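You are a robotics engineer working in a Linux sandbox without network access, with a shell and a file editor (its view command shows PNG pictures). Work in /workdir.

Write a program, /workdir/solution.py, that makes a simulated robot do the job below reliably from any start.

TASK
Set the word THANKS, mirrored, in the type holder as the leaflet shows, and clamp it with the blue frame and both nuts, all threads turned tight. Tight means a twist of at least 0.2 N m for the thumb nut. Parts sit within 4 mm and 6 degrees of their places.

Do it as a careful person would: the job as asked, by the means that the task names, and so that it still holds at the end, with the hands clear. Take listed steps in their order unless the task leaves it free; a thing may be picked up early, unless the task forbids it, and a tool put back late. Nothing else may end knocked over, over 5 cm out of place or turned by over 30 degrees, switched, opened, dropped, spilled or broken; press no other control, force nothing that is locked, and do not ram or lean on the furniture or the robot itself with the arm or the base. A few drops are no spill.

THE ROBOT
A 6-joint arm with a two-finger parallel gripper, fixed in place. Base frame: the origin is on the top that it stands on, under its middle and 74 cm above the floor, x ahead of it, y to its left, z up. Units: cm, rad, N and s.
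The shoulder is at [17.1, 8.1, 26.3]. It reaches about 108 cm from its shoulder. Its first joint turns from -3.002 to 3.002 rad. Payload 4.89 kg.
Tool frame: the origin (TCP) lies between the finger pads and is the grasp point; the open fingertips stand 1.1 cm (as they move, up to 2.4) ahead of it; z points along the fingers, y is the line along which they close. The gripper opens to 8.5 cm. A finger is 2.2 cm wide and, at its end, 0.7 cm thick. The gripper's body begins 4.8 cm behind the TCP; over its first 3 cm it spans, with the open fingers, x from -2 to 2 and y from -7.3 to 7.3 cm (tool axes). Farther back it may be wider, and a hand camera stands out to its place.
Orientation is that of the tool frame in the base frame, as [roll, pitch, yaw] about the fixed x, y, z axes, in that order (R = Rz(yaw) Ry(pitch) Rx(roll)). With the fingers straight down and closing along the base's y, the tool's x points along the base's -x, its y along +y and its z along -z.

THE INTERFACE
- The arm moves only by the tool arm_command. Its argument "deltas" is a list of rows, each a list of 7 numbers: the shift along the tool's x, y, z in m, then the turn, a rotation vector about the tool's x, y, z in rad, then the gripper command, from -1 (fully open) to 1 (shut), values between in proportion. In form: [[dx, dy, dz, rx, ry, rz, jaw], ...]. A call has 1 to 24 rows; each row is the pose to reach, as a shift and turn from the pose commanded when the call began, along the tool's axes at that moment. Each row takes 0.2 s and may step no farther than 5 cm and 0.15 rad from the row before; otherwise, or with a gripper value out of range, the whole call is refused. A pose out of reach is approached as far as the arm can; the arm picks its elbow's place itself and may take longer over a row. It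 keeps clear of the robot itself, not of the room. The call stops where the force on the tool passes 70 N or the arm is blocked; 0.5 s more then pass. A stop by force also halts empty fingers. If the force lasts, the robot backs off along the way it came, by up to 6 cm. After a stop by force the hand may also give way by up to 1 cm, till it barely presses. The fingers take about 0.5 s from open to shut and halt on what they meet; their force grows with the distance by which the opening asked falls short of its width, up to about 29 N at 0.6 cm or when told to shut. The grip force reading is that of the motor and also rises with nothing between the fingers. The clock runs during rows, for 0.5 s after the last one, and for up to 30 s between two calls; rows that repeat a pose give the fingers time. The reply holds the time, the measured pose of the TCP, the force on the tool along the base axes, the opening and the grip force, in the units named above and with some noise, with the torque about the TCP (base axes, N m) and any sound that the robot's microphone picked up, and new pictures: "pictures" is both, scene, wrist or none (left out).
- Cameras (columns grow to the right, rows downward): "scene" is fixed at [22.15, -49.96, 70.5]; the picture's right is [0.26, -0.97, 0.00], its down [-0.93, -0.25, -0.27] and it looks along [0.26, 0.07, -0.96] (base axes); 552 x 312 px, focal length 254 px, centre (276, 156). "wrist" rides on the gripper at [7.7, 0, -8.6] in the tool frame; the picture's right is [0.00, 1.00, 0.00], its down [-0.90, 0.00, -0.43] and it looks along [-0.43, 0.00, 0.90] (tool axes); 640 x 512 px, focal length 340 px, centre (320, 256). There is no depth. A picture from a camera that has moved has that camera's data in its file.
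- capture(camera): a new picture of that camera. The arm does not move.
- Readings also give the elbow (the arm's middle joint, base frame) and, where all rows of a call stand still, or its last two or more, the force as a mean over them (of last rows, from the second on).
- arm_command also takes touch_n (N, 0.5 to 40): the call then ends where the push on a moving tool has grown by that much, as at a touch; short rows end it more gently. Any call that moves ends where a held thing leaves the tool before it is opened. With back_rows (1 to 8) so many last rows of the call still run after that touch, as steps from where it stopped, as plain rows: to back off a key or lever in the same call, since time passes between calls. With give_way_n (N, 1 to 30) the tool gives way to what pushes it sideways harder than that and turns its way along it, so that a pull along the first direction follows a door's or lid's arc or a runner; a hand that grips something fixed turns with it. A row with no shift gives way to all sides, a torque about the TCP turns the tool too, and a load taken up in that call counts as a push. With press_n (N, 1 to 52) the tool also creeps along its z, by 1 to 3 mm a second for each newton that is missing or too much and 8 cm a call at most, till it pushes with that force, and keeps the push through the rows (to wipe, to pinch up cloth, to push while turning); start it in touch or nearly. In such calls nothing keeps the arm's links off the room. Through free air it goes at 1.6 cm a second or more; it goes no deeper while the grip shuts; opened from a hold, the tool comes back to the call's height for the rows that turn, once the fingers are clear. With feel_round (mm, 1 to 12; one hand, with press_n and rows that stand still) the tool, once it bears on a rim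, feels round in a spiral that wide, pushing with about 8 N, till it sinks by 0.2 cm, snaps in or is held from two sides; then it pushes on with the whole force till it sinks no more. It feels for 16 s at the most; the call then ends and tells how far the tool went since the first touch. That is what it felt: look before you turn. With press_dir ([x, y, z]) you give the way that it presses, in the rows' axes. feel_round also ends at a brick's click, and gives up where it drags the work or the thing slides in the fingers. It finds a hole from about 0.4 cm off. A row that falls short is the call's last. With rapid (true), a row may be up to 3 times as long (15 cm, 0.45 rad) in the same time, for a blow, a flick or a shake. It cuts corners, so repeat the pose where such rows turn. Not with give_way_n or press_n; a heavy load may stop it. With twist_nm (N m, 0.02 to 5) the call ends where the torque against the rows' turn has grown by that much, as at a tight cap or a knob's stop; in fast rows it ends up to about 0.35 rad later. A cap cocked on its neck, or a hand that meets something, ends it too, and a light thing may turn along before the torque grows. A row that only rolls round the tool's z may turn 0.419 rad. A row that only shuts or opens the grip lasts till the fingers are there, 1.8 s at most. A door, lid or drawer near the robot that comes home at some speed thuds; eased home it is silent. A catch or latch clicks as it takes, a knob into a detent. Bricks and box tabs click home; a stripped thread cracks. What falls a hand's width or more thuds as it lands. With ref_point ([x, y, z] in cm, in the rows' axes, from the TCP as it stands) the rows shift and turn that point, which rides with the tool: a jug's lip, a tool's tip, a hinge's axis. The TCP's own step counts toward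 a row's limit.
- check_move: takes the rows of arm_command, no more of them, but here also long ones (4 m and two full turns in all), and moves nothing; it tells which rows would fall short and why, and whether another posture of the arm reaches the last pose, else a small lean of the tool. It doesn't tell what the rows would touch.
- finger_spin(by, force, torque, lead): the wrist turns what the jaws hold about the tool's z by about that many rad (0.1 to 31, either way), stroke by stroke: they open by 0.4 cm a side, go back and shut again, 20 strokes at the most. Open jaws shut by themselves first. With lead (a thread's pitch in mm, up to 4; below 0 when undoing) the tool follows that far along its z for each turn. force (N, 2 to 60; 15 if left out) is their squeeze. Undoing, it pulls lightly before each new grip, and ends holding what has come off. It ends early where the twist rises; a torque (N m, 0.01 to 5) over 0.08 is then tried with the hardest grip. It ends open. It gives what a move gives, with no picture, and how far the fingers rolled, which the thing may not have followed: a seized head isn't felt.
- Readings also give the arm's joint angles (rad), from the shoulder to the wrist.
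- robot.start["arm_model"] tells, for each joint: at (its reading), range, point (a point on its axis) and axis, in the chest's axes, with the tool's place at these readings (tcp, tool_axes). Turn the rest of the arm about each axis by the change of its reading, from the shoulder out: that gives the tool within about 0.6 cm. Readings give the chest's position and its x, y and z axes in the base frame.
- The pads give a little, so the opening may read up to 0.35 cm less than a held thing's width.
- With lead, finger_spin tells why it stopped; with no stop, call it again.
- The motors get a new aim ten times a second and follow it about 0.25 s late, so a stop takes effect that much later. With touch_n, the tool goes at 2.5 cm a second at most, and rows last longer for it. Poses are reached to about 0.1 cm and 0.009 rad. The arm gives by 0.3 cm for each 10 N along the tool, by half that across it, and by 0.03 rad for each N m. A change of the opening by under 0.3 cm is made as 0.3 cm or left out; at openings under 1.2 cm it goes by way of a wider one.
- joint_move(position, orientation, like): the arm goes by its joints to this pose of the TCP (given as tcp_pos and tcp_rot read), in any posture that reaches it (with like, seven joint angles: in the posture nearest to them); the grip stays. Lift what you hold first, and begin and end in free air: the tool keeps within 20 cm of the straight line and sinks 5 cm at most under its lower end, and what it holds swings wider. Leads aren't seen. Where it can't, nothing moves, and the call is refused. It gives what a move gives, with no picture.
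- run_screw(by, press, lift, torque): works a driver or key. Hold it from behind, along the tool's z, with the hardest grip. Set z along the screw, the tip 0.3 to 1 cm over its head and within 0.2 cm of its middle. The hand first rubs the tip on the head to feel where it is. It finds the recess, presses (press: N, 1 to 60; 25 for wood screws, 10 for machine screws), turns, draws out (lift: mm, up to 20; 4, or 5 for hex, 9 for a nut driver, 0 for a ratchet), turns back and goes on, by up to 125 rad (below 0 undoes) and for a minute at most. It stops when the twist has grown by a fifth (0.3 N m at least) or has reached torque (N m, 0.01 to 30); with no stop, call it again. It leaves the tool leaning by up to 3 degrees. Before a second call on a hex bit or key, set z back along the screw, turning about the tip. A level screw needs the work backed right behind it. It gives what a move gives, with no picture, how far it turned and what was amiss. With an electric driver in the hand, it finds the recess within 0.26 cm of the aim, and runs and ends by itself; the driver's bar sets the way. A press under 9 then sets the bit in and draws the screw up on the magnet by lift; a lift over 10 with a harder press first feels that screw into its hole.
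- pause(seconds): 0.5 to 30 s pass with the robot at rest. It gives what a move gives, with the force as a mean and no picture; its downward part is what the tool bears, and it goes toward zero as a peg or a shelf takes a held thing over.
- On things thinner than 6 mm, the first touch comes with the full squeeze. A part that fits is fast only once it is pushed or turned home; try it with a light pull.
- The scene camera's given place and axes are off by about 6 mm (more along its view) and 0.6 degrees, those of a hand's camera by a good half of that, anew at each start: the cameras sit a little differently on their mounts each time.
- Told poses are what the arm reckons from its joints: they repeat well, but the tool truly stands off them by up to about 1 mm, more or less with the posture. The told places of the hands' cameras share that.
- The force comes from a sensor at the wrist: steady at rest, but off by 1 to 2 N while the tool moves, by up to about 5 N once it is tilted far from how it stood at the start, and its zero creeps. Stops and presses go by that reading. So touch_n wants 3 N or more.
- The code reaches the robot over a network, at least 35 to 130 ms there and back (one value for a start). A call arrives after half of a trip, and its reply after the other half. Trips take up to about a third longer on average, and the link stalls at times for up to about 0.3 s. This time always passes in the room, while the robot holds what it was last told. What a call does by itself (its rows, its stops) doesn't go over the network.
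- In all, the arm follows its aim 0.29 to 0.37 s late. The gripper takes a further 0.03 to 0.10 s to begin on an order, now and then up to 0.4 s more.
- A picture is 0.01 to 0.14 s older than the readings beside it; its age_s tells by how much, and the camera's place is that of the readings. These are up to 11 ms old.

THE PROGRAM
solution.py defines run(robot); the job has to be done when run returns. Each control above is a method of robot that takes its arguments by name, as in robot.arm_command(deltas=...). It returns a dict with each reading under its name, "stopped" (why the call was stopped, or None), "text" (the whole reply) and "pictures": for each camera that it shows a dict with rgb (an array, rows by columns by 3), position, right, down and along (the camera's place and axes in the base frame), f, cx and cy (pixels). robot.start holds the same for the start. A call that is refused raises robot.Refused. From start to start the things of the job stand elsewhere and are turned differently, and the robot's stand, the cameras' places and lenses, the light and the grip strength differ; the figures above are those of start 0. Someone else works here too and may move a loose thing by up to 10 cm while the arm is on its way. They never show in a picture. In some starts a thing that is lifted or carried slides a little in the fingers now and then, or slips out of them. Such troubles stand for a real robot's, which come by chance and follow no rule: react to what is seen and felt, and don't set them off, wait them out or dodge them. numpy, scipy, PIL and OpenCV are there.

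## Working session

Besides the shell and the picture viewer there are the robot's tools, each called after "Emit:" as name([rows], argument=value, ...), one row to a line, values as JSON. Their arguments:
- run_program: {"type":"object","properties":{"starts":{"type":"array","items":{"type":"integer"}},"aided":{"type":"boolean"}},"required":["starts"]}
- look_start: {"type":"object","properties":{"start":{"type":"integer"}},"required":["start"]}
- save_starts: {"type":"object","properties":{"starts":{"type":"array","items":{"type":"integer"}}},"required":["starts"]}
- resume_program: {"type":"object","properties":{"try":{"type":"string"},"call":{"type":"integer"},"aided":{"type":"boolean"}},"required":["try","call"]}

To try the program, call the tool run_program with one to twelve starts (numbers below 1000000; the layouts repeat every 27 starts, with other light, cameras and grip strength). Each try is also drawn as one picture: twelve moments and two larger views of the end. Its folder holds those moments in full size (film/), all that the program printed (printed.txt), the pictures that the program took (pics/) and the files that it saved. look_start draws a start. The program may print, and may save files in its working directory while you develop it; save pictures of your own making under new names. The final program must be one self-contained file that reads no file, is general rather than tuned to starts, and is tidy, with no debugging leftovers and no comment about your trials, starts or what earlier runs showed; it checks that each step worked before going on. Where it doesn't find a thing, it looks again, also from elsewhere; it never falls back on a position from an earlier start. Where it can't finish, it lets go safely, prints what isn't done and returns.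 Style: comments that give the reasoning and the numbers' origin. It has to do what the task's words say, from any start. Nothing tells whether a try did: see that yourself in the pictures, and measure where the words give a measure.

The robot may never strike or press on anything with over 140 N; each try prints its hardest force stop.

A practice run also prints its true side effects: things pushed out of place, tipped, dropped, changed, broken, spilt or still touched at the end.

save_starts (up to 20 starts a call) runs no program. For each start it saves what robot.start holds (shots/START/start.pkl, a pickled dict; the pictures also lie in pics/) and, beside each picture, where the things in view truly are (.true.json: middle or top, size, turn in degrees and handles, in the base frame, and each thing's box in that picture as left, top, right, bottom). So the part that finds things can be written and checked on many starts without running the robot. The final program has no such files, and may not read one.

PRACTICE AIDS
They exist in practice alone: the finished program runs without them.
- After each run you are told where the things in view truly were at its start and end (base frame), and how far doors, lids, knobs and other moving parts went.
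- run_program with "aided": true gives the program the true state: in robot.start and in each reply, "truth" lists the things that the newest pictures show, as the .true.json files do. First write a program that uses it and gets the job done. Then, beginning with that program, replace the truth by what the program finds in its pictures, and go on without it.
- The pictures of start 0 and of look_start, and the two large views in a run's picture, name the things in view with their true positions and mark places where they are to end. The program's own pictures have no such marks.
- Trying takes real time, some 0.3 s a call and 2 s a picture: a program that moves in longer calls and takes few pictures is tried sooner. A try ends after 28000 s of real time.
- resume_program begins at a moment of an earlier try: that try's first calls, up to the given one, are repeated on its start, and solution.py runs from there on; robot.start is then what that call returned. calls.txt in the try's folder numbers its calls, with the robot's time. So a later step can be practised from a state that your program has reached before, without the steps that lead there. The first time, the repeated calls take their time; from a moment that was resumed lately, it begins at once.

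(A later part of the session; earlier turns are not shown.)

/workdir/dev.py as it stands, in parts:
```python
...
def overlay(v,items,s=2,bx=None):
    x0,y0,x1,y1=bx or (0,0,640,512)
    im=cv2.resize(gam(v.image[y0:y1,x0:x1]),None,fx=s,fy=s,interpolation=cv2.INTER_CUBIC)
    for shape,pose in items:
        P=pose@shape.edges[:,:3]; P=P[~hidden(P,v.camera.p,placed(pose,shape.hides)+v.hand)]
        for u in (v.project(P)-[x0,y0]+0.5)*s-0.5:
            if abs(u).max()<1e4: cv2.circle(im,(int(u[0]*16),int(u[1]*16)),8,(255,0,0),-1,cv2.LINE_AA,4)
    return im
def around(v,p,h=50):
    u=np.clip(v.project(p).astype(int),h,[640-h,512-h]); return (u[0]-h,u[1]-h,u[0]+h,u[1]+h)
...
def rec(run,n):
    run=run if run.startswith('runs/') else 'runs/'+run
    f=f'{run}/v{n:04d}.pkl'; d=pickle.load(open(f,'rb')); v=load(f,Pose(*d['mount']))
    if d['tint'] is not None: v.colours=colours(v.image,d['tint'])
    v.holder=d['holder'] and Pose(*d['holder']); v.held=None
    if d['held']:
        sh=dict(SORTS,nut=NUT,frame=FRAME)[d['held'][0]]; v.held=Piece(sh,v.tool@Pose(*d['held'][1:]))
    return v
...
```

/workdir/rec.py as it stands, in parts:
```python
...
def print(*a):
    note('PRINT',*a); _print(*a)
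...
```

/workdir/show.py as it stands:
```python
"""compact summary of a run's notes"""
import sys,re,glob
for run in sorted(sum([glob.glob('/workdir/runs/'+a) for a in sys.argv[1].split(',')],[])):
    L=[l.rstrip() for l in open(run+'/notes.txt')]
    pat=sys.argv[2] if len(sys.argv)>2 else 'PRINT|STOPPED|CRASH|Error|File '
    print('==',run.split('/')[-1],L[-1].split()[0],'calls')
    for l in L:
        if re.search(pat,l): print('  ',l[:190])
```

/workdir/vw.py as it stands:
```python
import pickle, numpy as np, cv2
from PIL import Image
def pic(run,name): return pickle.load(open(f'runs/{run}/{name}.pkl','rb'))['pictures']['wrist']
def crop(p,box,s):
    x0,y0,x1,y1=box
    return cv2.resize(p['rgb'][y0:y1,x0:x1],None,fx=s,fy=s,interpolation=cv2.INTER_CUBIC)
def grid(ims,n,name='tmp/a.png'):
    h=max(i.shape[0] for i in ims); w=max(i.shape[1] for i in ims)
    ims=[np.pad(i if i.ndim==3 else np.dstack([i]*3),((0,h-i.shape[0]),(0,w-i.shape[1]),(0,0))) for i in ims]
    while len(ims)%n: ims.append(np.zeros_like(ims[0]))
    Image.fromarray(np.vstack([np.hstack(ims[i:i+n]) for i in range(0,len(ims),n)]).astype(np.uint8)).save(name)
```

Emit:
run_program(starts=[13,17,14,16,12,9,18,26], aided=true)

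```text
start 13: the program ran to its end; ended at 1205 s after 594 calls; force stops 0; side effects: none; picture: runs/022_start13/film.png
truly, at the start (base frame, cm): type holder middle [31.7, -34.9, 1.6], turned 180.0 degrees; brass letter s middle [36.5, -49.9, 1.3], turned -88.0 degrees; brass letter k middle [49.7, -52.7, 1.3], turned 168.0 degrees; brass letter n middle [18.5, -71.2, 1.3], turned -83.0 degrees; brass letter a middle [26.9, -53.4, 1.0], turned -75.0 degrees; brass letter h middle [35.3, -64.4, 2.1], turned -131.0 degrees; brass letter t middle [51.6, -37.8, 1.3], turned -30.0 degrees; steel spacer middle [33.5, -46.4, 1.1], turned -90.0 degrees; clamp frame middle [38.8, -20.3, 1.5], turned 178.0 degrees; thumb nut middle [29.2, -6.5, 0.7], turned -67.0 degrees; thumb nut middle [40.9, 0.5, 0.7], turned 25.0 degrees; frame rest middle [38.8, -20.3, 0.6], turned 178.0 degrees; nesting box lid middle [31.5, 14.0, 0.7], turned 92.0 degrees
truly, at the end (base frame, cm): type holder middle [31.7, -34.5, 1.6], turned 179.0 degrees; brass letter s middle [37.5, -29.3, 2.0], turned -1.0 degrees; brass letter k middle [35.7, -29.2, 2.0], turned 179.0 degrees; brass letter n middle [33.7, -29.2, 2.0], turned -1.0 degrees; brass letter a middle [31.6, -29.2, 2.0], turned 179.0 degrees; brass letter h middle [29.5, -29.2, 2.0], turned 179.0 degrees; brass letter t middle [27.6, -29.2, 2.0], turned 179.0 degrees; steel spacer middle [25.9, -29.2, 1.8], turned 0.0 degrees; clamp frame middle [31.7, -29.2, 1.7], turned 0.0 degrees; thumb nut middle [21.4, -29.1, 2.6], turned 98.0 degrees; thumb nut middle [42.2, -29.3, 2.6], turned 80.0 degrees; frame rest middle [38.8, -20.3, 0.6], turned 178.0 degrees; leaflet middle [3.4, -49.9, 13.3],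 turned 88.0 degrees; brass letter e middle [39.9, -65.1, 2.1], turned 90.0 degrees; type board middle [33.5, -65.1, 0.6], turned 90.0 degrees; brass letter l middle [27.1, -65.2, 2.1], turned 90.0 degrees
Trying again: the spacer met something above its place.
Trying again: the spacer has shifted in the fingers.
THANKS is set and clamped, and both nuts are tight.

start 17: the program ran to its end; ended at 1242 s after 519 calls; force stops 0; side effects: none; picture: runs/022_start17/film.png
truly, at the start (base frame, cm): type holder middle [18.0, -53.2, 1.6], turned -88.0 degrees; brass letter s middle [12.8, -75.8, 1.3], turned -46.0 degrees; brass letter k middle [30.1, -44.5, 1.3], turned -94.0 degrees; brass letter n middle [41.9, -88.4, 1.3], turned 85.0 degrees; brass letter a middle [18.3, -89.5, 2.1], turned -79.0 degrees; brass letter h middle [43.1, -78.8, 1.3], turned 33.0 degrees; brass letter t middle [34.1, -67.1, 1.3], turned 151.0 degrees; steel spacer middle [2.6, -86.3, 1.1], turned -43.0 degrees; clamp frame middle [29.8, -31.0, 1.5], turned 164.0 degrees; thumb nut middle [19.3, -19.3, 0.7], turned 0.0 degrees; thumb nut middle [30.4, -51.0, 0.7], turned -94.0 degrees; leaflet middle [-5.6, -46.0, 13.3], turned 100.0 degrees
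truly, at the end (base frame, cm): type holder middle [18.1, -53.2, 1.6], turned -88.0 degrees; brass letter s middle [12.6, -47.7, 2.0], turned -88.0 degrees; brass letter k middle [12.7, -49.4, 2.0], turned -88.0 degrees; brass letter n middle [12.8, -51.5, 2.0], turned -88.0 degrees; brass letter a middle [12.8, -53.6, 2.0], turned -88.0 degrees; brass letter h middle [12.9, -55.6, 2.0], turned 92.0 degrees; brass letter t middle [13.0, -57.6, 2.0], turned -88.0 degrees; steel spacer middle [13.1, -59.1, 1.8], turned 92.0 degrees; clamp frame middle [12.8, -53.4, 1.7], turned -88.0 degrees; thumb nut middle [13.3, -63.8, 2.6], turned -125.0 degrees; thumb nut middle [12.4, -43.0, 2.6], turned 1.0 degrees; leaflet middle [-5.6, -46.0, 13.3], turned 100.0 degrees; frame rest middle [29.8, -31.0, 0.6], turned 164.0 degrees; brass letter l middle [19.1, -80.5, 2.1], turned 90.0 degrees; type board middle [25.5, -80.5, 0.6], turned 90.0 degrees; brass letter e middle [31.9, -80.5, 2.1], turned 90.0 degrees
THANKS is set and clamped, and both nuts are tight.

start 14: the program ran to its end; ended at 1153 s after 521 calls; force stops 0; side effects: none; picture: runs/022_start14/film.png
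truly, at the start (base frame, cm): type holder middle [29.6, -48.4, 1.6], turned -5.0 degrees; brass letter s middle [22.8, -68.2, 1.3], turned -70.0 degrees; brass letter k middle [40.8, -91.1, 1.7], turned 158.0 degrees; brass letter n middle [37.9, -75.7, 2.1], turned 75.0 degrees; brass letter a middle [51.1, -65.3, 1.3], turned 24.0 degrees; brass letter h middle [47.5, -83.3, 1.3], turned -177.0 degrees; brass letter t middle [51.9, -71.0, 1.3], turned -11.0 degrees; steel spacer middle [36.7, -65.1, 1.1], turned 167.0 degrees; clamp frame middle [35.1, -31.8, 1.5], turned -178.0 degrees; thumb nut middle [48.8, -53.1, 0.7], turned 113.0 degrees; thumb nut middle [48.9, -23.1, 0.7], turned 132.0 degrees; nesting box lid middle [31.5, -1.0, 0.7], turned 92.0 degrees; frame rest middle [35.1, -31.8, 0.6], turned -178.0 degrees; nesting box lid middle [39.0, 13.5, 0.7], turned 94.0 degrees; nesting box middle [31.0, 15.5, 1.2], turned 95.0 degrees
truly, at the end (base frame, cm): type holder middle [29.6, -48.1, 1.6], turned -5.0 degrees; brass letter s middle [23.5, -52.9, 2.0], turned 175.0 degrees; brass letter k middle [25.2, -53.0, 2.0], turned -5.0 degrees; brass letter n middle [27.3, -53.2, 2.0], turned -5.0 degrees; brass letter a middle [29.4, -53.3, 2.0], turned -5.0 degrees; brass letter h middle [31.4, -53.5, 2.0], turned -5.0 degrees; brass letter t middle [33.3, -53.7, 2.0], turned -5.0 degrees; steel spacer middle [34.9, -53.8, 1.8], turned 175.0 degrees; clamp frame middle [29.2, -53.4, 1.7], turned 175.0 degrees; thumb nut middle [18.8, -52.5, 2.6], turned -10.0 degrees; thumb nut middle [39.5, -54.2, 2.6], turned 98.0 degrees; frame rest middle [35.1, -31.8, 0.6], turned -178.0 degrees; brass letter l middle [29.5, -80.7, 2.1], turned 91.0 degrees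; brass letter e middle [42.4, -80.6, 2.1], turned 92.0 degrees; type board middle [36.3, -81.0, 0.6], turned 93.0 degrees; leaflet middle [-0.7, -61.4, 13.3], turned 90.0 degrees
Trying again: the H could not be gripped.
THANKS is set and clamped, and both nuts are tight.

start 16: the program ran to its end; ended at 756 s after 300 calls; force stops 0; side effects: none; picture: runs/022_start16/film.png
truly, at the start (base frame, cm): type holder middle [25.8, -49.6, 1.6], turned -5.0 degrees; brass letter s middle [40.7, -66.2, 1.3], turned -165.0 degrees; brass letter k middle [42.7, -44.8, 1.3], turned -100.0 degrees; brass letter n middle [44.7, -75.1, 1.3], turned -108.0 degrees; brass letter a middle [35.8, -65.5, 1.3], turned 8.0 degrees; brass letter h middle [44.0, -80.8, 1.3], turned -30.0 degrees; steel spacer middle [39.2, -73.3, 1.9], turned 174.0 degrees; clamp frame middle [38.2, -31.3, 1.5], turned 172.0 degrees; thumb nut middle [25.5, -14.9, 0.7], turned -48.0 degrees; thumb nut middle [45.3, -19.4, 0.7], turned -94.0 degrees; frame rest middle [38.2, -31.3, 0.6], turned 172.0 degrees
truly, at the end (base frame, cm): type holder middle [25.8, -49.6, 1.6], turned -5.0 degrees; brass letter s middle [19.6, -54.3, 2.1], turned 175.0 degrees; brass letter k middle [28.9, -49.9, 1.0], turned -99.0 degrees; brass letter n middle [44.7, -75.1, 1.3], turned -108.0 degrees; brass letter a middle [35.8, -65.5, 1.3], turned 8.0 degrees; brass letter h middle [44.0, -80.8, 1.3], turned -30.0 degrees; clamp frame middle [38.2, -31.3, 1.5], turned 172.0 degrees; thumb nut middle [25.5, -14.9, 0.7], turned -48.0 degrees; thumb nut middle [45.3, -19.4, 0.7], turned -94.0 degrees; brass letter l middle [24.1, -80.5, 2.1], turned 90.0 degrees; type board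 middle [30.5, -80.5, 0.6], turned 90.0 degrees; frame rest middle [38.2, -31.3, 0.6], turned 172.0 degrees; leaflet middle [-4.2, -54.3, 13.3], turned 85.0 degrees
Trying again: the K slipped out of the fingers.
Trying again: the letter lies where the fingers cannot get at it.
Stopped, because the K was not found.  Not done: setting the K, setting the N, setting the A, setting the H, setting the T, setting the spacer, laying the frame on, screwing on the nut by the S, screwing on the nut by the spacer, tightening the nuts.

start 12: the program ran to its end; ended at 1049 s after 635 calls; force stops 0; side effects: none; picture: runs/022_start12/film.png
truly, at the start (base frame, cm): type holder middle [27.7, -52.9, 1.6], turned 88.0 degrees; brass letter s middle [24.5, -92.5, 1.3], turned 103.0 degrees; brass letter k middle [41.0, -64.8, 1.3], turned 28.0 degrees; brass letter n middle [14.0, -76.3, 1.3], turned 2.0 degrees; brass letter a middle [47.7, -88.1, 1.3], turned 124.0 degrees; brass letter h middle [44.5, -80.8, 1.3], turned -106.0 degrees; brass letter t middle [40.2, -51.0, 1.3], turned 171.0 degrees; steel spacer middle [17.0, -69.3, 1.1], turned 39.0 degrees; clamp frame middle [17.9, -32.3, 1.5], turned -180.0 degrees; thumb nut middle [30.9, -22.0, 0.7], turned 150.0 degrees; thumb nut middle [47.1, -27.4, 0.7], turned 109.0 degrees; frame rest middle [17.9, -32.3, 0.6], turned -180.0 degrees; leaflet middle [-0.5, -61.3, 13.3], turned 88.0 degrees
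truly, at the end (base frame, cm): type holder middle [27.7, -52.9, 1.6], turned 88.0 degrees; brass letter s middle [32.8, -58.7, 2.1], turned 88.0 degrees; brass letter k middle [32.8, -57.0, 2.1], turned 88.0 degrees; brass letter n middle [32.9, -54.9, 2.1], turned 88.0 degrees; brass letter a middle [33.0, -52.8, 2.1], turned 88.0 degrees; brass letter h middle [33.0, -50.8, 2.1], turned -92.0 degrees; brass letter t middle [33.1, -48.8, 2.1], turned 88.0 degrees; steel spacer middle [23.9, -45.2, 1.1], turned 90.0 degrees; clamp frame middle [17.9, -32.3, 1.5], turned -180.0 degrees; thumb nut middle [30.9, -22.0, 0.7], turned 150.0 degrees; frame rest middle [17.9, -32.3, 0.6], turned -180.0 degrees; leaflet middle [-0.5, -61.3, 13.3], turned 88.0 degrees; brass letter e middle [36.9, -80.5, 2.1], turned 90.0 degrees; type board middle [30.5, -80.5, 0.6], turned 90.0 degrees; brass letter l middle [24.1, -80.5, 2.1], turned 90.0 degrees
Trying again: the N slipped out of the fingers.
Trying again: the spacer has shifted in the fingers.
Trying again: the spacer has shifted in the fingers.
Trying again: the spacer has shifted in the fingers.
Trying again: the spacer has shifted in the fingers.
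Trying again: the spacer has shifted in the fingers.
Trying again: the spacer has shifted in the fingers.
Trying again: the spacer has shifted in the fingers.
Trying again: the spacer has shifted in the fingers.
Trying again: the spacer has shifted in the fingers.
Trying again: the spacer has shifted in the fingers.
Stopped, because the spacer has shifted in the fingers.  Not done: setting the spacer, laying the frame on, screwing on the nut by the S, screwing on the nut by the spacer, tightening the nuts.

start 9: the program ran to its end; ended at 1242 s after 558 calls; force stops 0; side effects: none; picture: runs/022_start9/film.png
truly, at the start (base frame, cm): type holder middle [22.9, -53.2, 1.6], turned 101.0 degrees; brass letter s middle [28.2, -91.5, 1.6], turned -18.0 degrees; brass letter k middle [37.3, -62.0, 1.3], turned -142.0 degrees; brass letter n middle [41.6, -93.5, 1.3], turned -78.0 degrees; brass letter a middle [46.6, -80.9, 1.3], turned 164.0 degrees; brass letter h middle [37.1, -91.7, 1.3], turned -172.0 degrees; brass letter t middle [45.9, -59.4, 1.3], turned -85.0 degrees; steel spacer middle [15.1, -76.3, 1.1], turned -68.0 degrees; clamp frame middle [31.5, -30.5, 1.5], turned -156.0 degrees; thumb nut middle [40.5, -50.3, 0.7], turned -39.0 degrees; thumb nut middle [47.1, -53.1, 0.7], turned -176.0 degrees; frame rest middle [31.5, -30.5, 0.6], turned -156.0 degrees; nesting box lid middle [26.5, -1.0, 0.7], turned 92.0 degrees
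truly, at the end (base frame, cm): type holder middle [23.0, -53.1, 1.6], turned 102.0 degrees; brass letter s middle [29.3, -57.6, 2.0], turned -78.0 degrees; brass letter k middle [28.9, -55.9, 2.0], turned 102.0 degrees; brass letter n middle [28.5, -53.9, 2.0], turned -79.0 degrees; brass letter a middle [28.1, -51.9, 2.0], turned 102.0 degrees; brass letter h middle [27.7, -49.9, 2.0], turned -78.0 degrees; brass letter t middle [27.3, -47.9, 2.0], turned 101.0 degrees; steel spacer middle [27.0, -46.4, 1.8], turned 102.0 degrees; clamp frame middle [28.2, -52.1, 1.7], turned -79.0 degrees; thumb nut middle [30.2, -62.2, 2.6], turned -62.0 degrees; thumb nut middle [26.0, -41.9, 2.6], turned -130.0 degrees; frame rest middle [31.5, -30.5, 0.6], turned -156.0 degrees; leaflet middle [-2.8, -46.8, 13.3], turned 99.0 degrees; brass letter l middle [24.1, -80.5, 2.1], turned 90.0 degrees; type board middle [30.5, -80.5, 0.6], turned 90.0 degrees; brass letter e middle [36.9, -80.5, 2.1], turned 90.0 degrees
THANKS is set and clamped, and both nuts are tight.

start 18: the program ran to its end; ended at 1407 s after 647 calls; force stops 0; side effects: none; picture: runs/022_start18/film.png
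truly, at the start (base frame, cm): type holder middle [21.9, -52.8, 1.6], turned 100.0 degrees; brass letter s middle [40.5, -62.1, 1.3], turned 117.0 degrees; brass letter k middle [36.9, -71.4, 2.1], turned 178.0 degrees; brass letter n middle [22.5, -69.4, 1.7], turned 6.0 degrees; brass letter a middle [15.1, -87.2, 1.3], turned -96.0 degrees; brass letter h middle [45.7, -78.7, 1.3], turned 121.0 degrees; brass letter t middle [35.8, -48.1, 1.3], turned 56.0 degrees; steel spacer middle [40.3, -57.7, 1.1], turned -121.0 degrees; clamp frame middle [37.9, -32.3, 1.5], turned 171.0 degrees; thumb nut middle [20.9, -19.2, 0.7], turned 50.0 degrees; thumb nut middle [30.7, -22.3, 0.7], turned -119.0 degrees; leaflet middle [-2.8, -50.6, 13.3], turned 93.0 degrees; brass letter l middle [23.3, -80.0, 2.1], turned 90.0 degrees; type board middle [29.7, -80.0, 0.6], turned 90.0 degrees; brass letter e middle [36.1, -80.1, 2.1], turned 90.0 degrees
truly, at the end (base frame, cm): type holder middle [22.0, -52.7, 1.6], turned 100.0 degrees; brass letter s middle [28.2, -57.4, 2.0], turned 100.0 degrees; brass letter k middle [27.9, -55.7, 2.0], turned 100.0 degrees; brass letter n middle [27.5, -53.7, 2.0], turned -80.0 degrees; brass letter a middle [27.2, -51.6, 2.0], turned 100.0 degrees; brass letter h middle [26.8, -49.6, 2.0], turned 100.0 degrees; brass letter t middle [26.5, -47.7, 2.0], turned 100.0 degrees; steel spacer middle [26.2, -46.2, 1.8], turned -80.0 degrees; clamp frame middle [27.2, -51.8, 1.7], turned 99.0 degrees; thumb nut middle [25.4, -41.6, 2.6], turned 134.0 degrees; thumb nut middle [28.9, -62.1, 2.6], turned -7.0 degrees; frame rest middle [37.9, -32.3, 0.6], turned 171.0 degrees; brass letter e middle [36.1, -80.1, 2.1], turned 90.0 degrees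; leaflet middle [-2.8, -50.6, 13.3], turned 93.0 degrees; type board middle [29.7, -80.0, 0.6], turned 90.0 degrees; brass letter l middle [23.3, -80.0, 2.1], turned 90.0 degrees
Trying again: the A slipped out of the fingers.
Trying again: the spacer slipped out of the fingers.
Trying again: the spacer slipped out of the fingers.
THANKS is set and clamped, and both nuts are tight.

start 26: the program ran to its end; ended at 1082 s after 494 calls; force stops 0; side effects: none; picture: runs/022_start26/film.png
truly, at the start (base frame, cm): type holder middle [25.3, -47.3, 1.6], turned -165.0 degrees; brass letter s middle [22.7, -61.6, 1.3], turned 67.0 degrees; brass letter k middle [45.7, -80.9, 1.3], turned -107.0 degrees; brass letter n middle [43.3, -54.3, 1.3], turned -55.0 degrees; brass letter a middle [43.4, -62.3, 1.3], turned 100.0 degrees; brass letter h middle [22.2, -87.6, 1.3], turned -36.0 degrees; brass letter t middle [15.6, -77.3, 1.3], turned 176.0 degrees; steel spacer middle [12.8, -72.2, 1.1], turned 169.0 degrees; clamp frame middle [20.0, -26.4, 1.5], turned 148.0 degrees; thumb nut middle [46.4, -16.7, 0.7], turned 176.0 degrees; thumb nut middle [41.3, -30.5, 0.7], turned 138.0 degrees; leaflet middle [-4.2, -48.6, 13.3], turned 91.0 degrees
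truly, at the end (base frame, cm): type holder middle [25.3, -47.0, 1.6], turned -165.0 degrees; brass letter s middle [29.4, -40.5, 2.0], turned -165.0 degrees; brass letter k middle [27.7, -40.9, 2.0], turned -165.0 degrees; brass letter n middle [25.7, -41.4, 2.0], turned 15.0 degrees; brass letter a middle [23.7, -42.0, 2.0], turned -165.0 degrees; brass letter h middle [21.7, -42.5, 2.0], turned 15.0 degrees; brass letter t middle [19.8, -43.0, 2.0], turned -165.0 degrees; steel spacer middle [18.3, -43.4, 1.8], turned -165.0 degrees; clamp frame middle [23.9, -41.9, 1.7], turned 15.0 degrees; thumb nut middle [13.9, -44.6, 2.6], turned -9.0 degrees; thumb nut middle [34.0, -39.3, 2.6], turned -149.0 degrees; frame rest middle [20.0, -26.4, 0.6], turned 148.0 degrees; leaflet middle [-4.2, -48.6, 13.3], turned 91.0 degrees; brass letter l middle [24.1, -75.5, 2.1], turned 90.0 degrees; type board middle [30.5, -75.5, 0.6], turned 90.0 degrees; brass letter e middle [36.9, -75.5, 2.1], turned 90.0 degrees
THANKS is set and clamped, and both nuts are tight.
```

```bash
cd /workdir && python3 show.py '022_start16' | tail -70
```

```text
== 022_start16 297 calls
   109 STOPPED stopped in row 6: the held thing left the tool; the commanded pose is now the measured one [27.26, -52.19, 7.67] 0.0
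   111 PRINT Trying again: the K slipped out of the fingers.
   209 PRINT Trying again: the letter lies where the fingers cannot get at it.
   297 PRINT Stopped, because the K was not found.  Not done: setting the K, setting the N, setting the A, setting the H, setting the T, setting the spacer, laying the frame on, screwing on the
```

```bash
cd /workdir && python3 show.py '022_start12' | grep -n -A70 'setting the spacer' | head -120; cat dev.py
```

```text
14:   625 PRINT Stopped, because the spacer has shifted in the fingers.  Not done: setting the spacer, laying the frame on, screwing on the nut by the S, screwing on the nut by the spacer, tighten
"""offline helpers"""
import glob, pickle, os, sys, time
from PIL import Image
from vw import grid
src=''.join(open(f).read() for f in sorted(glob.glob('/workdir/src/*.py')))
note=lambda *a:None
exec(compile(src,'solution_all','exec'))
def load(f,mount=None):
    d=pickle.load(open(f,'rb'))
    tool=Pose(d['tcp_pos'],Rotation.from_euler('xyz',d['tcp_rot']).as_matrix())
    v=View(d['pictures']['wrist'],tool,d['opening'],mount or TOLD_MOUNT); v.d=d; v.name=f
    return v
def gam(a): return (255*(np.clip(a,0,255)/255.)**0.75).astype(np.uint8)
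def overlay(v,items,s=2,bx=None):
    x0,y0,x1,y1=bx or (0,0,640,512)
    im=cv2.resize(gam(v.image[y0:y1,x0:x1]),None,fx=s,fy=s,interpolation=cv2.INTER_CUBIC)
    for shape,pose in items:
        P=pose@shape.edges[:,:3]; P=P[~hidden(P,v.camera.p,placed(pose,shape.hides)+v.hand)]
        for u in (v.project(P)-[x0,y0]+0.5)*s-0.5:
            if abs(u).max()<1e4: cv2.circle(im,(int(u[0]*16),int(u[1]*16)),8,(255,0,0),-1,cv2.LINE_AA,4)
    return im
def around(v,p,h=50):
    u=np.clip(v.project(p).astype(int),h,[640-h,512-h]); return (u[0]-h,u[1]-h,u[0]+h,u[1]+h)
def truths(run):
    T={}
    for f in sorted(glob.glob(run+'/v*_s*.pkl')):
        for t in pickle.load(open(f,'rb'))['truth']:
            T[t['name'] if 'nut' not in t['name'] else ('nut',round(t['centre'][0]/3),round(t['centre'][1]/3))]=t
    return T
def tpose(t):
    n=t['name']; p=flat(*t['centre'][:2],t['foot_top_z'][0],deg(t['yaw']))
    if n=='type holder': return p@Pose([0,-5.25,0])
    if n=='type board': return p@flat(0,0,0,np.pi/2)
    if n=='leaflet': return p@Pose([0,-9.65,0])
    return p
RUNS=[f'runs/008_start{s}' for s in (2,5,9,10,11,13,14,18,22,23,26)]
def mount_of(run): return Pose(*pickle.load(open(run+'/mount.pk','rb')))
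def closeups(run):
    m=mount_of(run); tt=table_tint([load(f) for f in sorted(glob.glob(run+'/v*_s?.pkl'))]); out={}
    for f in sorted(glob.glob(run+'/v*_p*.pkl')):
        tag=f.split('_p')[-1][:-5]; v=load(f,m); v.colours=colours(v.image,tt); out.setdefault(tag,[]).append(v)
    for tag,V in out.items():
        t=[t for t in V[-1].d['truth'] if t['name'].split()[-1]==tag]
        if t: yield tag,V,min(t,key=lambda t:norm(np.array(t['centre'])-V[-1].tool.p))
def rec(run,n):
    run=run if run.startswith('runs/') else 'runs/'+run
    f=f'{run}/v{n:04d}.pkl'; d=pickle.load(open(f,'rb')); v=load(f,Pose(*d['mount']))
    if d['tint'] is not None: v.colours=colours(v.image,d['tint'])
    v.holder=d['holder'] and Pose(*d['holder']); v.held=None
    if d['held']:
        sh=dict(SORTS,nut=NUT,frame=FRAME)[d['held'][0]]; v.held=Piece(sh,v.tool@Pose(*d['held'][1:]))
    return v
class _FakeRobot:
    def __init__(s,d): s.start=d
def bench_of(run):
    """A bench as after take_stock's map, from a run's first views."""
    run=run if run.startswith('runs/') else 'runs/'+run
    n=[int(l.split()[0]) for l in open(run+'/notes.txt') if ' calibrated ' in l][-1]
    fs=sorted(glob.glob(run+'/v*.pkl')); later=[f for f in fs if int(f[-8:-4])>n][0]; d=pickle.load(open(later,'rb'))
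    b=Job(_FakeRobot(d)); b.mount=Pose(*d['mount']); b.table_tint=d['tint']; b.holder=Pose(*d['holder'])
    views=[load(f,b.mount) for f in fs if int(f[-8:-4])<=n]
    for v in views: v.colours=colours(v.image,b.table_tint)
    top=TopView(views[:7]); b.on_table=top.table(); b.leaflet=b.find(top,LEAFLET,LEAFLET_LOOKS,5)
    top=TopView(views[:7],b.hiders()); b.board=b.find(top,BOARD,BOARD_LOOKS,0,turns=(0,np.pi/2)); fr=b.find(top,FRAME,FRAME_LOOKS,0,FRAME_LAID)
    b.frame_rest,b.loose,b.lowest=fr.at_height(0),[Piece(FRAME,fr,1.0)],TRAVEL
    b.refit(views); b.draw_map(views); b.views=views
    return b
```

```bash
cd /workdir && tail -n +8 runs/022_start16/notes.txt | cut -c1-200
```

```text
24 STEP setting the S 56.6
28 examined brass 0.72 T@(12.3,-84.4,-0.00 y-27 t0) m0.85
32 examined brass 0.7 E@(36.9,-80.5,0.80 y90 t0) m0.79
42 examined brass 0.68 letter@(25.5,15.1,-0.35 y8 t95) m0.61
48 examined brass 0.64 L@(24.1,-80.5,0.80 y91 t0) m0.74
52 examined brass 0.48 K@(42.7,-44.8,-0.00 y-100 t0) m0.85
56 examined brass 0.46 S@(40.7,-66.2,-0.00 y15 t0) m0.83
60 examined brass 0.42 A@(35.8,-65.5,-0.00 y8 t0) m0.84
60 plan S@(40.7,-66.2,-0.00 y15 t0) m0.83 slant 0 2.2 3.9000000000000004 None
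63 hover S 0.89 0.72 [-0.00 -0.03 -0.00 -0.00 0.00 -0.04]
70 gripped False 2.21 2.2
74 held S 0.84 [-0.11 0.01 -0.06 -0.11 0.18 0.19]
74   in hand [-0.01 -0.03 0.02] -0.16
74 holder 0.85 [0.00 0.02 -0.03]
80 held S 0.83 [-0.10 0.03 -0.06 0.44 -0.09 0.12]
80   in hand [-0.01 -0.03 0.03] -0.15
80 holder 0.78 [-0.02 -0.01 0.14]
90 lowered [-0.02 -0.01 -0.01] [0.2, 0.6, 0.9]
92 closed up [0.03 0.01 -0.01] [0.9, 0.3, 0.0]
95 holder 0.91 [0.01 -0.02 -0.12]
95 left S 0.86 [-0.02 0.00 -0.00 0.00 -0.00 0.36]
95 STEP setting the K 202.3
95 plan K@(42.7,-44.8,-0.00 y-100 t0) m0.85 slant 0 2.2 3.9000000000000004 None
99 hover K 0.89 0.82 [-0.00 0.03 -0.00 -0.00 0.00 0.55]
106 gripped False 2.21 2.2
109 STOPPED stopped in row 6: the held thing left the tool; the commanded pose is now the measured one [27.26, -52.19, 7.67] 0.0
111 PRINT Trying again: the K slipped out of the fingers.
128 examined brass 0.46 letter@(27.9,-51.0,0.84 y12 t89) m0.53
132 examined brass 0.89 N@(44.7,-75.1,-0.00 y73 t0) m0.85
136 examined brass 0.56 H@(44.0,-80.8,-0.00 y-30 t0) m0.82
151 find leaflet 0.98 [0.64]
151 find holder 0.92 [0.77]
151 find board 0.96 [0.81, 0.53]
160 examined brass 0.53 letter@(27.7,-50.7,-0.67 y173 t83) m0.46
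171 examined brass 0.52 letter@(26.1,13.3,2.30 y-176 t178) m0.65
186 find leaflet 0.98 [0.66]
186 find holder 0.92 [0.84]
186 find board 0.97 [0.91, 0.71]
195 examined brass 0.4 letter@(28.7,-51.1,0.99 y-59 t93) m0.79
205 examined brass 0.54 letter@(26.3,13.0,-0.32 y-175 t5) m0.66
209 examined brass 0.12 letter@(25.4,16.3,-2.08 y-176 t124) m0.66
209 PRINT Trying again: the letter lies where the fingers cannot get at it.
227 examined brass 0.56 letter@(27.1,-50.5,0.33 y-177 t96) m0.54
242 find leaflet 0.99 [0.65]
242 find holder 0.93 [0.79]
242 find board 0.95 [0.84, 0.69]
252 examined brass 0.45 letter@(27.1,-50.5,0.43 y179 t97) m0.54
263 examined brass 0.63 letter@(25.6,13.9,0.64 y4 t177) m0.63
277 find leaflet 0.98 [0.67]
277 find holder 0.92 [0.77]
277 find board 0.95 [0.83, 0.63]
286 examined brass 0.52 letter@(27.8,-50.8,-0.07 y102 t86) m0.47
297 examined brass 0.59 letter@(25.9,13.6,1.33 y5 t156) m0.61
297 PRINT Stopped, because the K was not found.  Not done: setting the K, setting the N, setting the A, setting the H, setting the T, setting the spacer, laying the frame on, screwing on the nut by th
```

```bash
cd /workdir && grep -A60 'STEP setting the spacer' runs/022_start12/notes.txt | cut -c1-200; grep -h ' spacer \[' runs/022*/notes.txt runs/019*/notes.txt
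```

```text
412 STEP setting the spacer 717.8
419 examined grey 1.1 nut@(47.2,-27.3,-0.00 y0 t0) m0.79
425 examined grey 1.04 nut@(30.9,-22.0,-0.00 y0 t0) m0.73
431 examined dark 0.83 spacer@(17.1,-69.3,-0.00 y40 t0) m0.72
431 plan spacer@(17.1,-69.3,-0.00 y40 t0) m0.72 slant 0 2.2 3.9000000000000004 None
435 hover spacer 0.75 0.75 [-0.02 0.05 -0.00 0.00 0.00 -1.31]
442 gripped False 2.2 2.2
445 spacer [-0.25 4.65]
445 PRINT Trying again: the spacer has shifted in the fingers.
450 put down [-0.01 -0.07 -0.01 -0.06 0.06 0.36]
452 plan spacer@(24.0,-45.2,0.00 y90 t0) m1.00 slant 0 2.2 3.9000000000000004 None
455 hover spacer 0.72 0.72 [-0.01 -0.05 -0.00 -0.00 0.00 0.09]
462 gripped False 2.2 2.2
465 spacer [0.58 3.59]
465 PRINT Trying again: the spacer has shifted in the fingers.
470 put down [-0.06 -0.03 -0.01 -0.12 -0.17 0.09]
472 plan spacer@(24.0,-45.2,0.00 y90 t0) m1.00 slant 0 2.2 3.9000000000000004 None
475 hover spacer 0.69 0.69 [-0.09 0.06 0.00 -0.00 0.00 0.17]
482 gripped False 2.2 2.2
485 spacer [-0.81 3.16]
485 PRINT Trying again: the spacer has shifted in the fingers.
490 put down [0.03 0.05 -0.00 -0.00 -0.11 0.00]
492 plan spacer@(24.0,-45.2,0.00 y90 t0) m1.00 slant 0 2.2 3.9000000000000004 None
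495 hover spacer 0.78 0.78 [0.01 -0.02 -0.00 0.00 0.00 0.25]
502 gripped False 2.2 2.2
505 spacer [-0.70 2.17]
505 PRINT Trying again: the spacer has shifted in the fingers.
510 put down [-0.04 0.01 0.02 -0.12 0.17 0.08]
512 plan spacer@(24.0,-45.2,0.00 y90 t0) m1.00 slant 0 2.2 3.9000000000000004 None
515 hover spacer 0.75 0.75 [-0.04 0.02 0.00 0.00 0.00 0.29]
522 gripped False 2.2 2.2
525 spacer [-0.99 3.34]
525 PRINT Trying again: the spacer has shifted in the fingers.
530 put down [-0.09 -0.01 0.02 -0.29 -0.12 0.18]
532 plan spacer@(24.0,-45.2,0.00 y90 t0) m1.00 slant 0 2.2 3.9000000000000004 None
535 hover spacer 0.79 0.79 [-0.04 -0.01 -0.00 -0.00 0.00 0.38]
542 gripped False 2.2 2.2
545 spacer [-0.75 1.76]
545 PRINT Trying again: the spacer has shifted in the fingers.
550 put down [-0.04 0.03 0.01 -0.00 -0.17 -0.02]
552 plan spacer@(24.0,-45.2,0.00 y90 t0) m1.00 slant 0 2.2 3.9000000000000004 None
555 hover spacer 0.79 0.79 [-0.06 -0.01 -0.00 0.00 0.00 -0.05]
562 gripped False 2.2 2.2
565 spacer [-1.14 2.97]
565 PRINT Trying again: the spacer has shifted in the fingers.
570 put down [-0.01 -0.03 0.02 0.00 -0.17 0.35]
572 plan spacer@(24.0,-45.2,0.00 y90 t0) m1.00 slant 0 2.2 3.9000000000000004 None
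575 hover spacer 0.79 0.79 [0.04 -0.04 -0.00 0.00 0.00 0.43]
582 gripped False 2.2 2.2
585 spacer [-0.01 3.81]
585 PRINT Trying again: the spacer has shifted in the fingers.
590 put down [0.01 -0.01 0.03 -0.35 -0.23 -0.37]
592 plan spacer@(24.0,-45.2,0.00 y90 t0) m1.00 slant 0 2.2 3.9000000000000004 None
595 hover spacer 0.77 0.77 [-0.01 0.02 -0.00 0.00 0.00 -0.38]
602 gripped False 2.2 2.2
605 spacer [0.18 4.11]
605 PRINT Trying again: the spacer has shifted in the fingers.
610 put down [-0.03 0.00 -0.02 -0.07 0.11 0.19]
612 plan spacer@(24.0,-45.2,0.00 y90 t0) m1.00 slant 0 2.2 3.9000000000000004 None
615 hover spacer 0.77 0.77 [-0.04 0.00 0.00 0.00 0.00 0.19]
622 gripped False 2.2 2.2
445 spacer [-0.25 4.65]
465 spacer [0.58 3.59]
485 spacer [-0.81 3.16]
505 spacer [-0.70 2.17]
525 spacer [-0.99 3.34]
545 spacer [-0.75 1.76]
565 spacer [-1.14 2.97]
585 spacer [-0.01 3.81]
605 spacer [0.18 4.11]
625 spacer [-0.76 2.52]
352 spacer [0.03 0.28]
382 spacer [-4.25 -5.25]
402 spacer [-0.16 0.12]
362 spacer [-1.92 -1.71]
345 spacer [-0.71 -0.77]
344 spacer [0.34 0.22]
438 spacer [-0.12 -0.17]
289 spacer [-0.97 -0.90]
386 spacer [0.42 -0.56]
341 spacer [-0.99 -0.84]
390 spacer [0.66 0.66]
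332 spacer [0.04 -0.01]
495 spacer [-0.93 -1.21]
514 spacer [-0.36 -0.45]
399 spacer [-2.11 -2.10]
```

```bash
cd /workdir && cat > tmp/s1.py <<'EOF'
import sys; sys.path.insert(0,'/workdir')
from dev import *
ims=[]
for run,n in (('022_start12',445),('022_start12',465),('022_start12',545),('022_start17',None),('022_start9',None),('022_start26',None)):
    if n is None: n=[int(l.split()[0]) for l in open(f'runs/{run}/notes.txt') if ' spacer [' in l][0]
    v=rec(run,n)
    bx=around(v,v.held.centre,70)
    ims.append(overlay(v,[],3,bx)); ims.append(overlay(v,[(v.held.shape,v.held.pose)],3,bx))
Image.fromarray(np.vstack([np.hstack(ims[i:i+4]) for i in (0,4,8)])).save('tmp/o.png')
ims=[]
for n in sorted(int(f[-8:-4]) for f in glob.glob('runs/022_start16/v*.pkl')):
    if 111<n<=128 or 186<n<=195:
        v=rec('022_start16',n); t=[t for t in v.d['truth'] if t['name']=='brass letter k']
        print(n,t and {k:t[0][k] for k in t[0] if k!='name'})
        ims.append(overlay(v,[],3,around(v,[28.9,-49.9,1.0],60)))
ims+= [ims[0]*0]*(-len(ims)%4)
Image.fromarray(np.vstack([np.hstack(ims[i:i+4]) for i in range(0,len(ims),4)])).save('tmp/o2.png')
EOF
python3 tmp/s1.py
```

```text
114 {'centre': [28.9, -49.9, 1.0], 'size': [1.9, 3.0, 2.5], 'yaw': -99.0, 'tilt': 90, 'foot_top_z': [0.0, 1.9]}
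116 {'centre': [28.9, -49.9, 1.0], 'size': [1.9, 3.0, 2.5], 'yaw': -99.0, 'tilt': 90, 'foot_top_z': [0.0, 1.9]}
119 {'centre': [28.9, -49.9, 1.0], 'size': [1.9, 3.0, 2.5], 'yaw': -99.0, 'tilt': 90, 'foot_top_z': [0.0, 1.9]}
121 {'centre': [28.9, -49.9, 1.0], 'size': [1.9, 3.0, 2.5], 'yaw': -99.0, 'tilt': 90, 'foot_top_z': [0.0, 1.9]}
123 {'centre': [28.9, -49.9, 1.0], 'size': [1.9, 3.0, 2.5], 'yaw': -99.0, 'tilt': 90, 'foot_top_z': [0.0, 1.9]}
125 {'centre': [28.9, -49.9, 1.0], 'size': [1.9, 3.0, 2.5], 'yaw': -99.0, 'tilt': 90, 'foot_top_z': [0.0, 1.9]}
128 {'centre': [28.9, -49.9, 1.0], 'size': [1.9, 3.0, 2.5], 'yaw': -99.0, 'tilt': 90, 'foot_top_z': [0.0, 1.9]}
188 {'centre': [28.9, -49.9, 1.0], 'size': [1.9, 3.0, 2.5], 'yaw': -99.0, 'tilt': 90, 'foot_top_z': [0.0, 1.9]}
190 {'centre': [28.9, -49.9, 1.0], 'size': [1.9, 3.0, 2.5], 'yaw': -99.0, 'tilt': 90, 'foot_top_z': [0.0, 1.9]}
192 {'centre': [28.9, -49.9, 1.0], 'size': [1.9, 3.0, 2.5], 'yaw': -99.0, 'tilt': 90, 'foot_top_z': [0.0, 1.9]}
195 {'centre': [28.9, -49.9, 1.0], 'size': [1.9, 3.0, 2.5], 'yaw': -99.0, 'tilt': 90, 'foot_top_z': [0.0, 1.9]}
```

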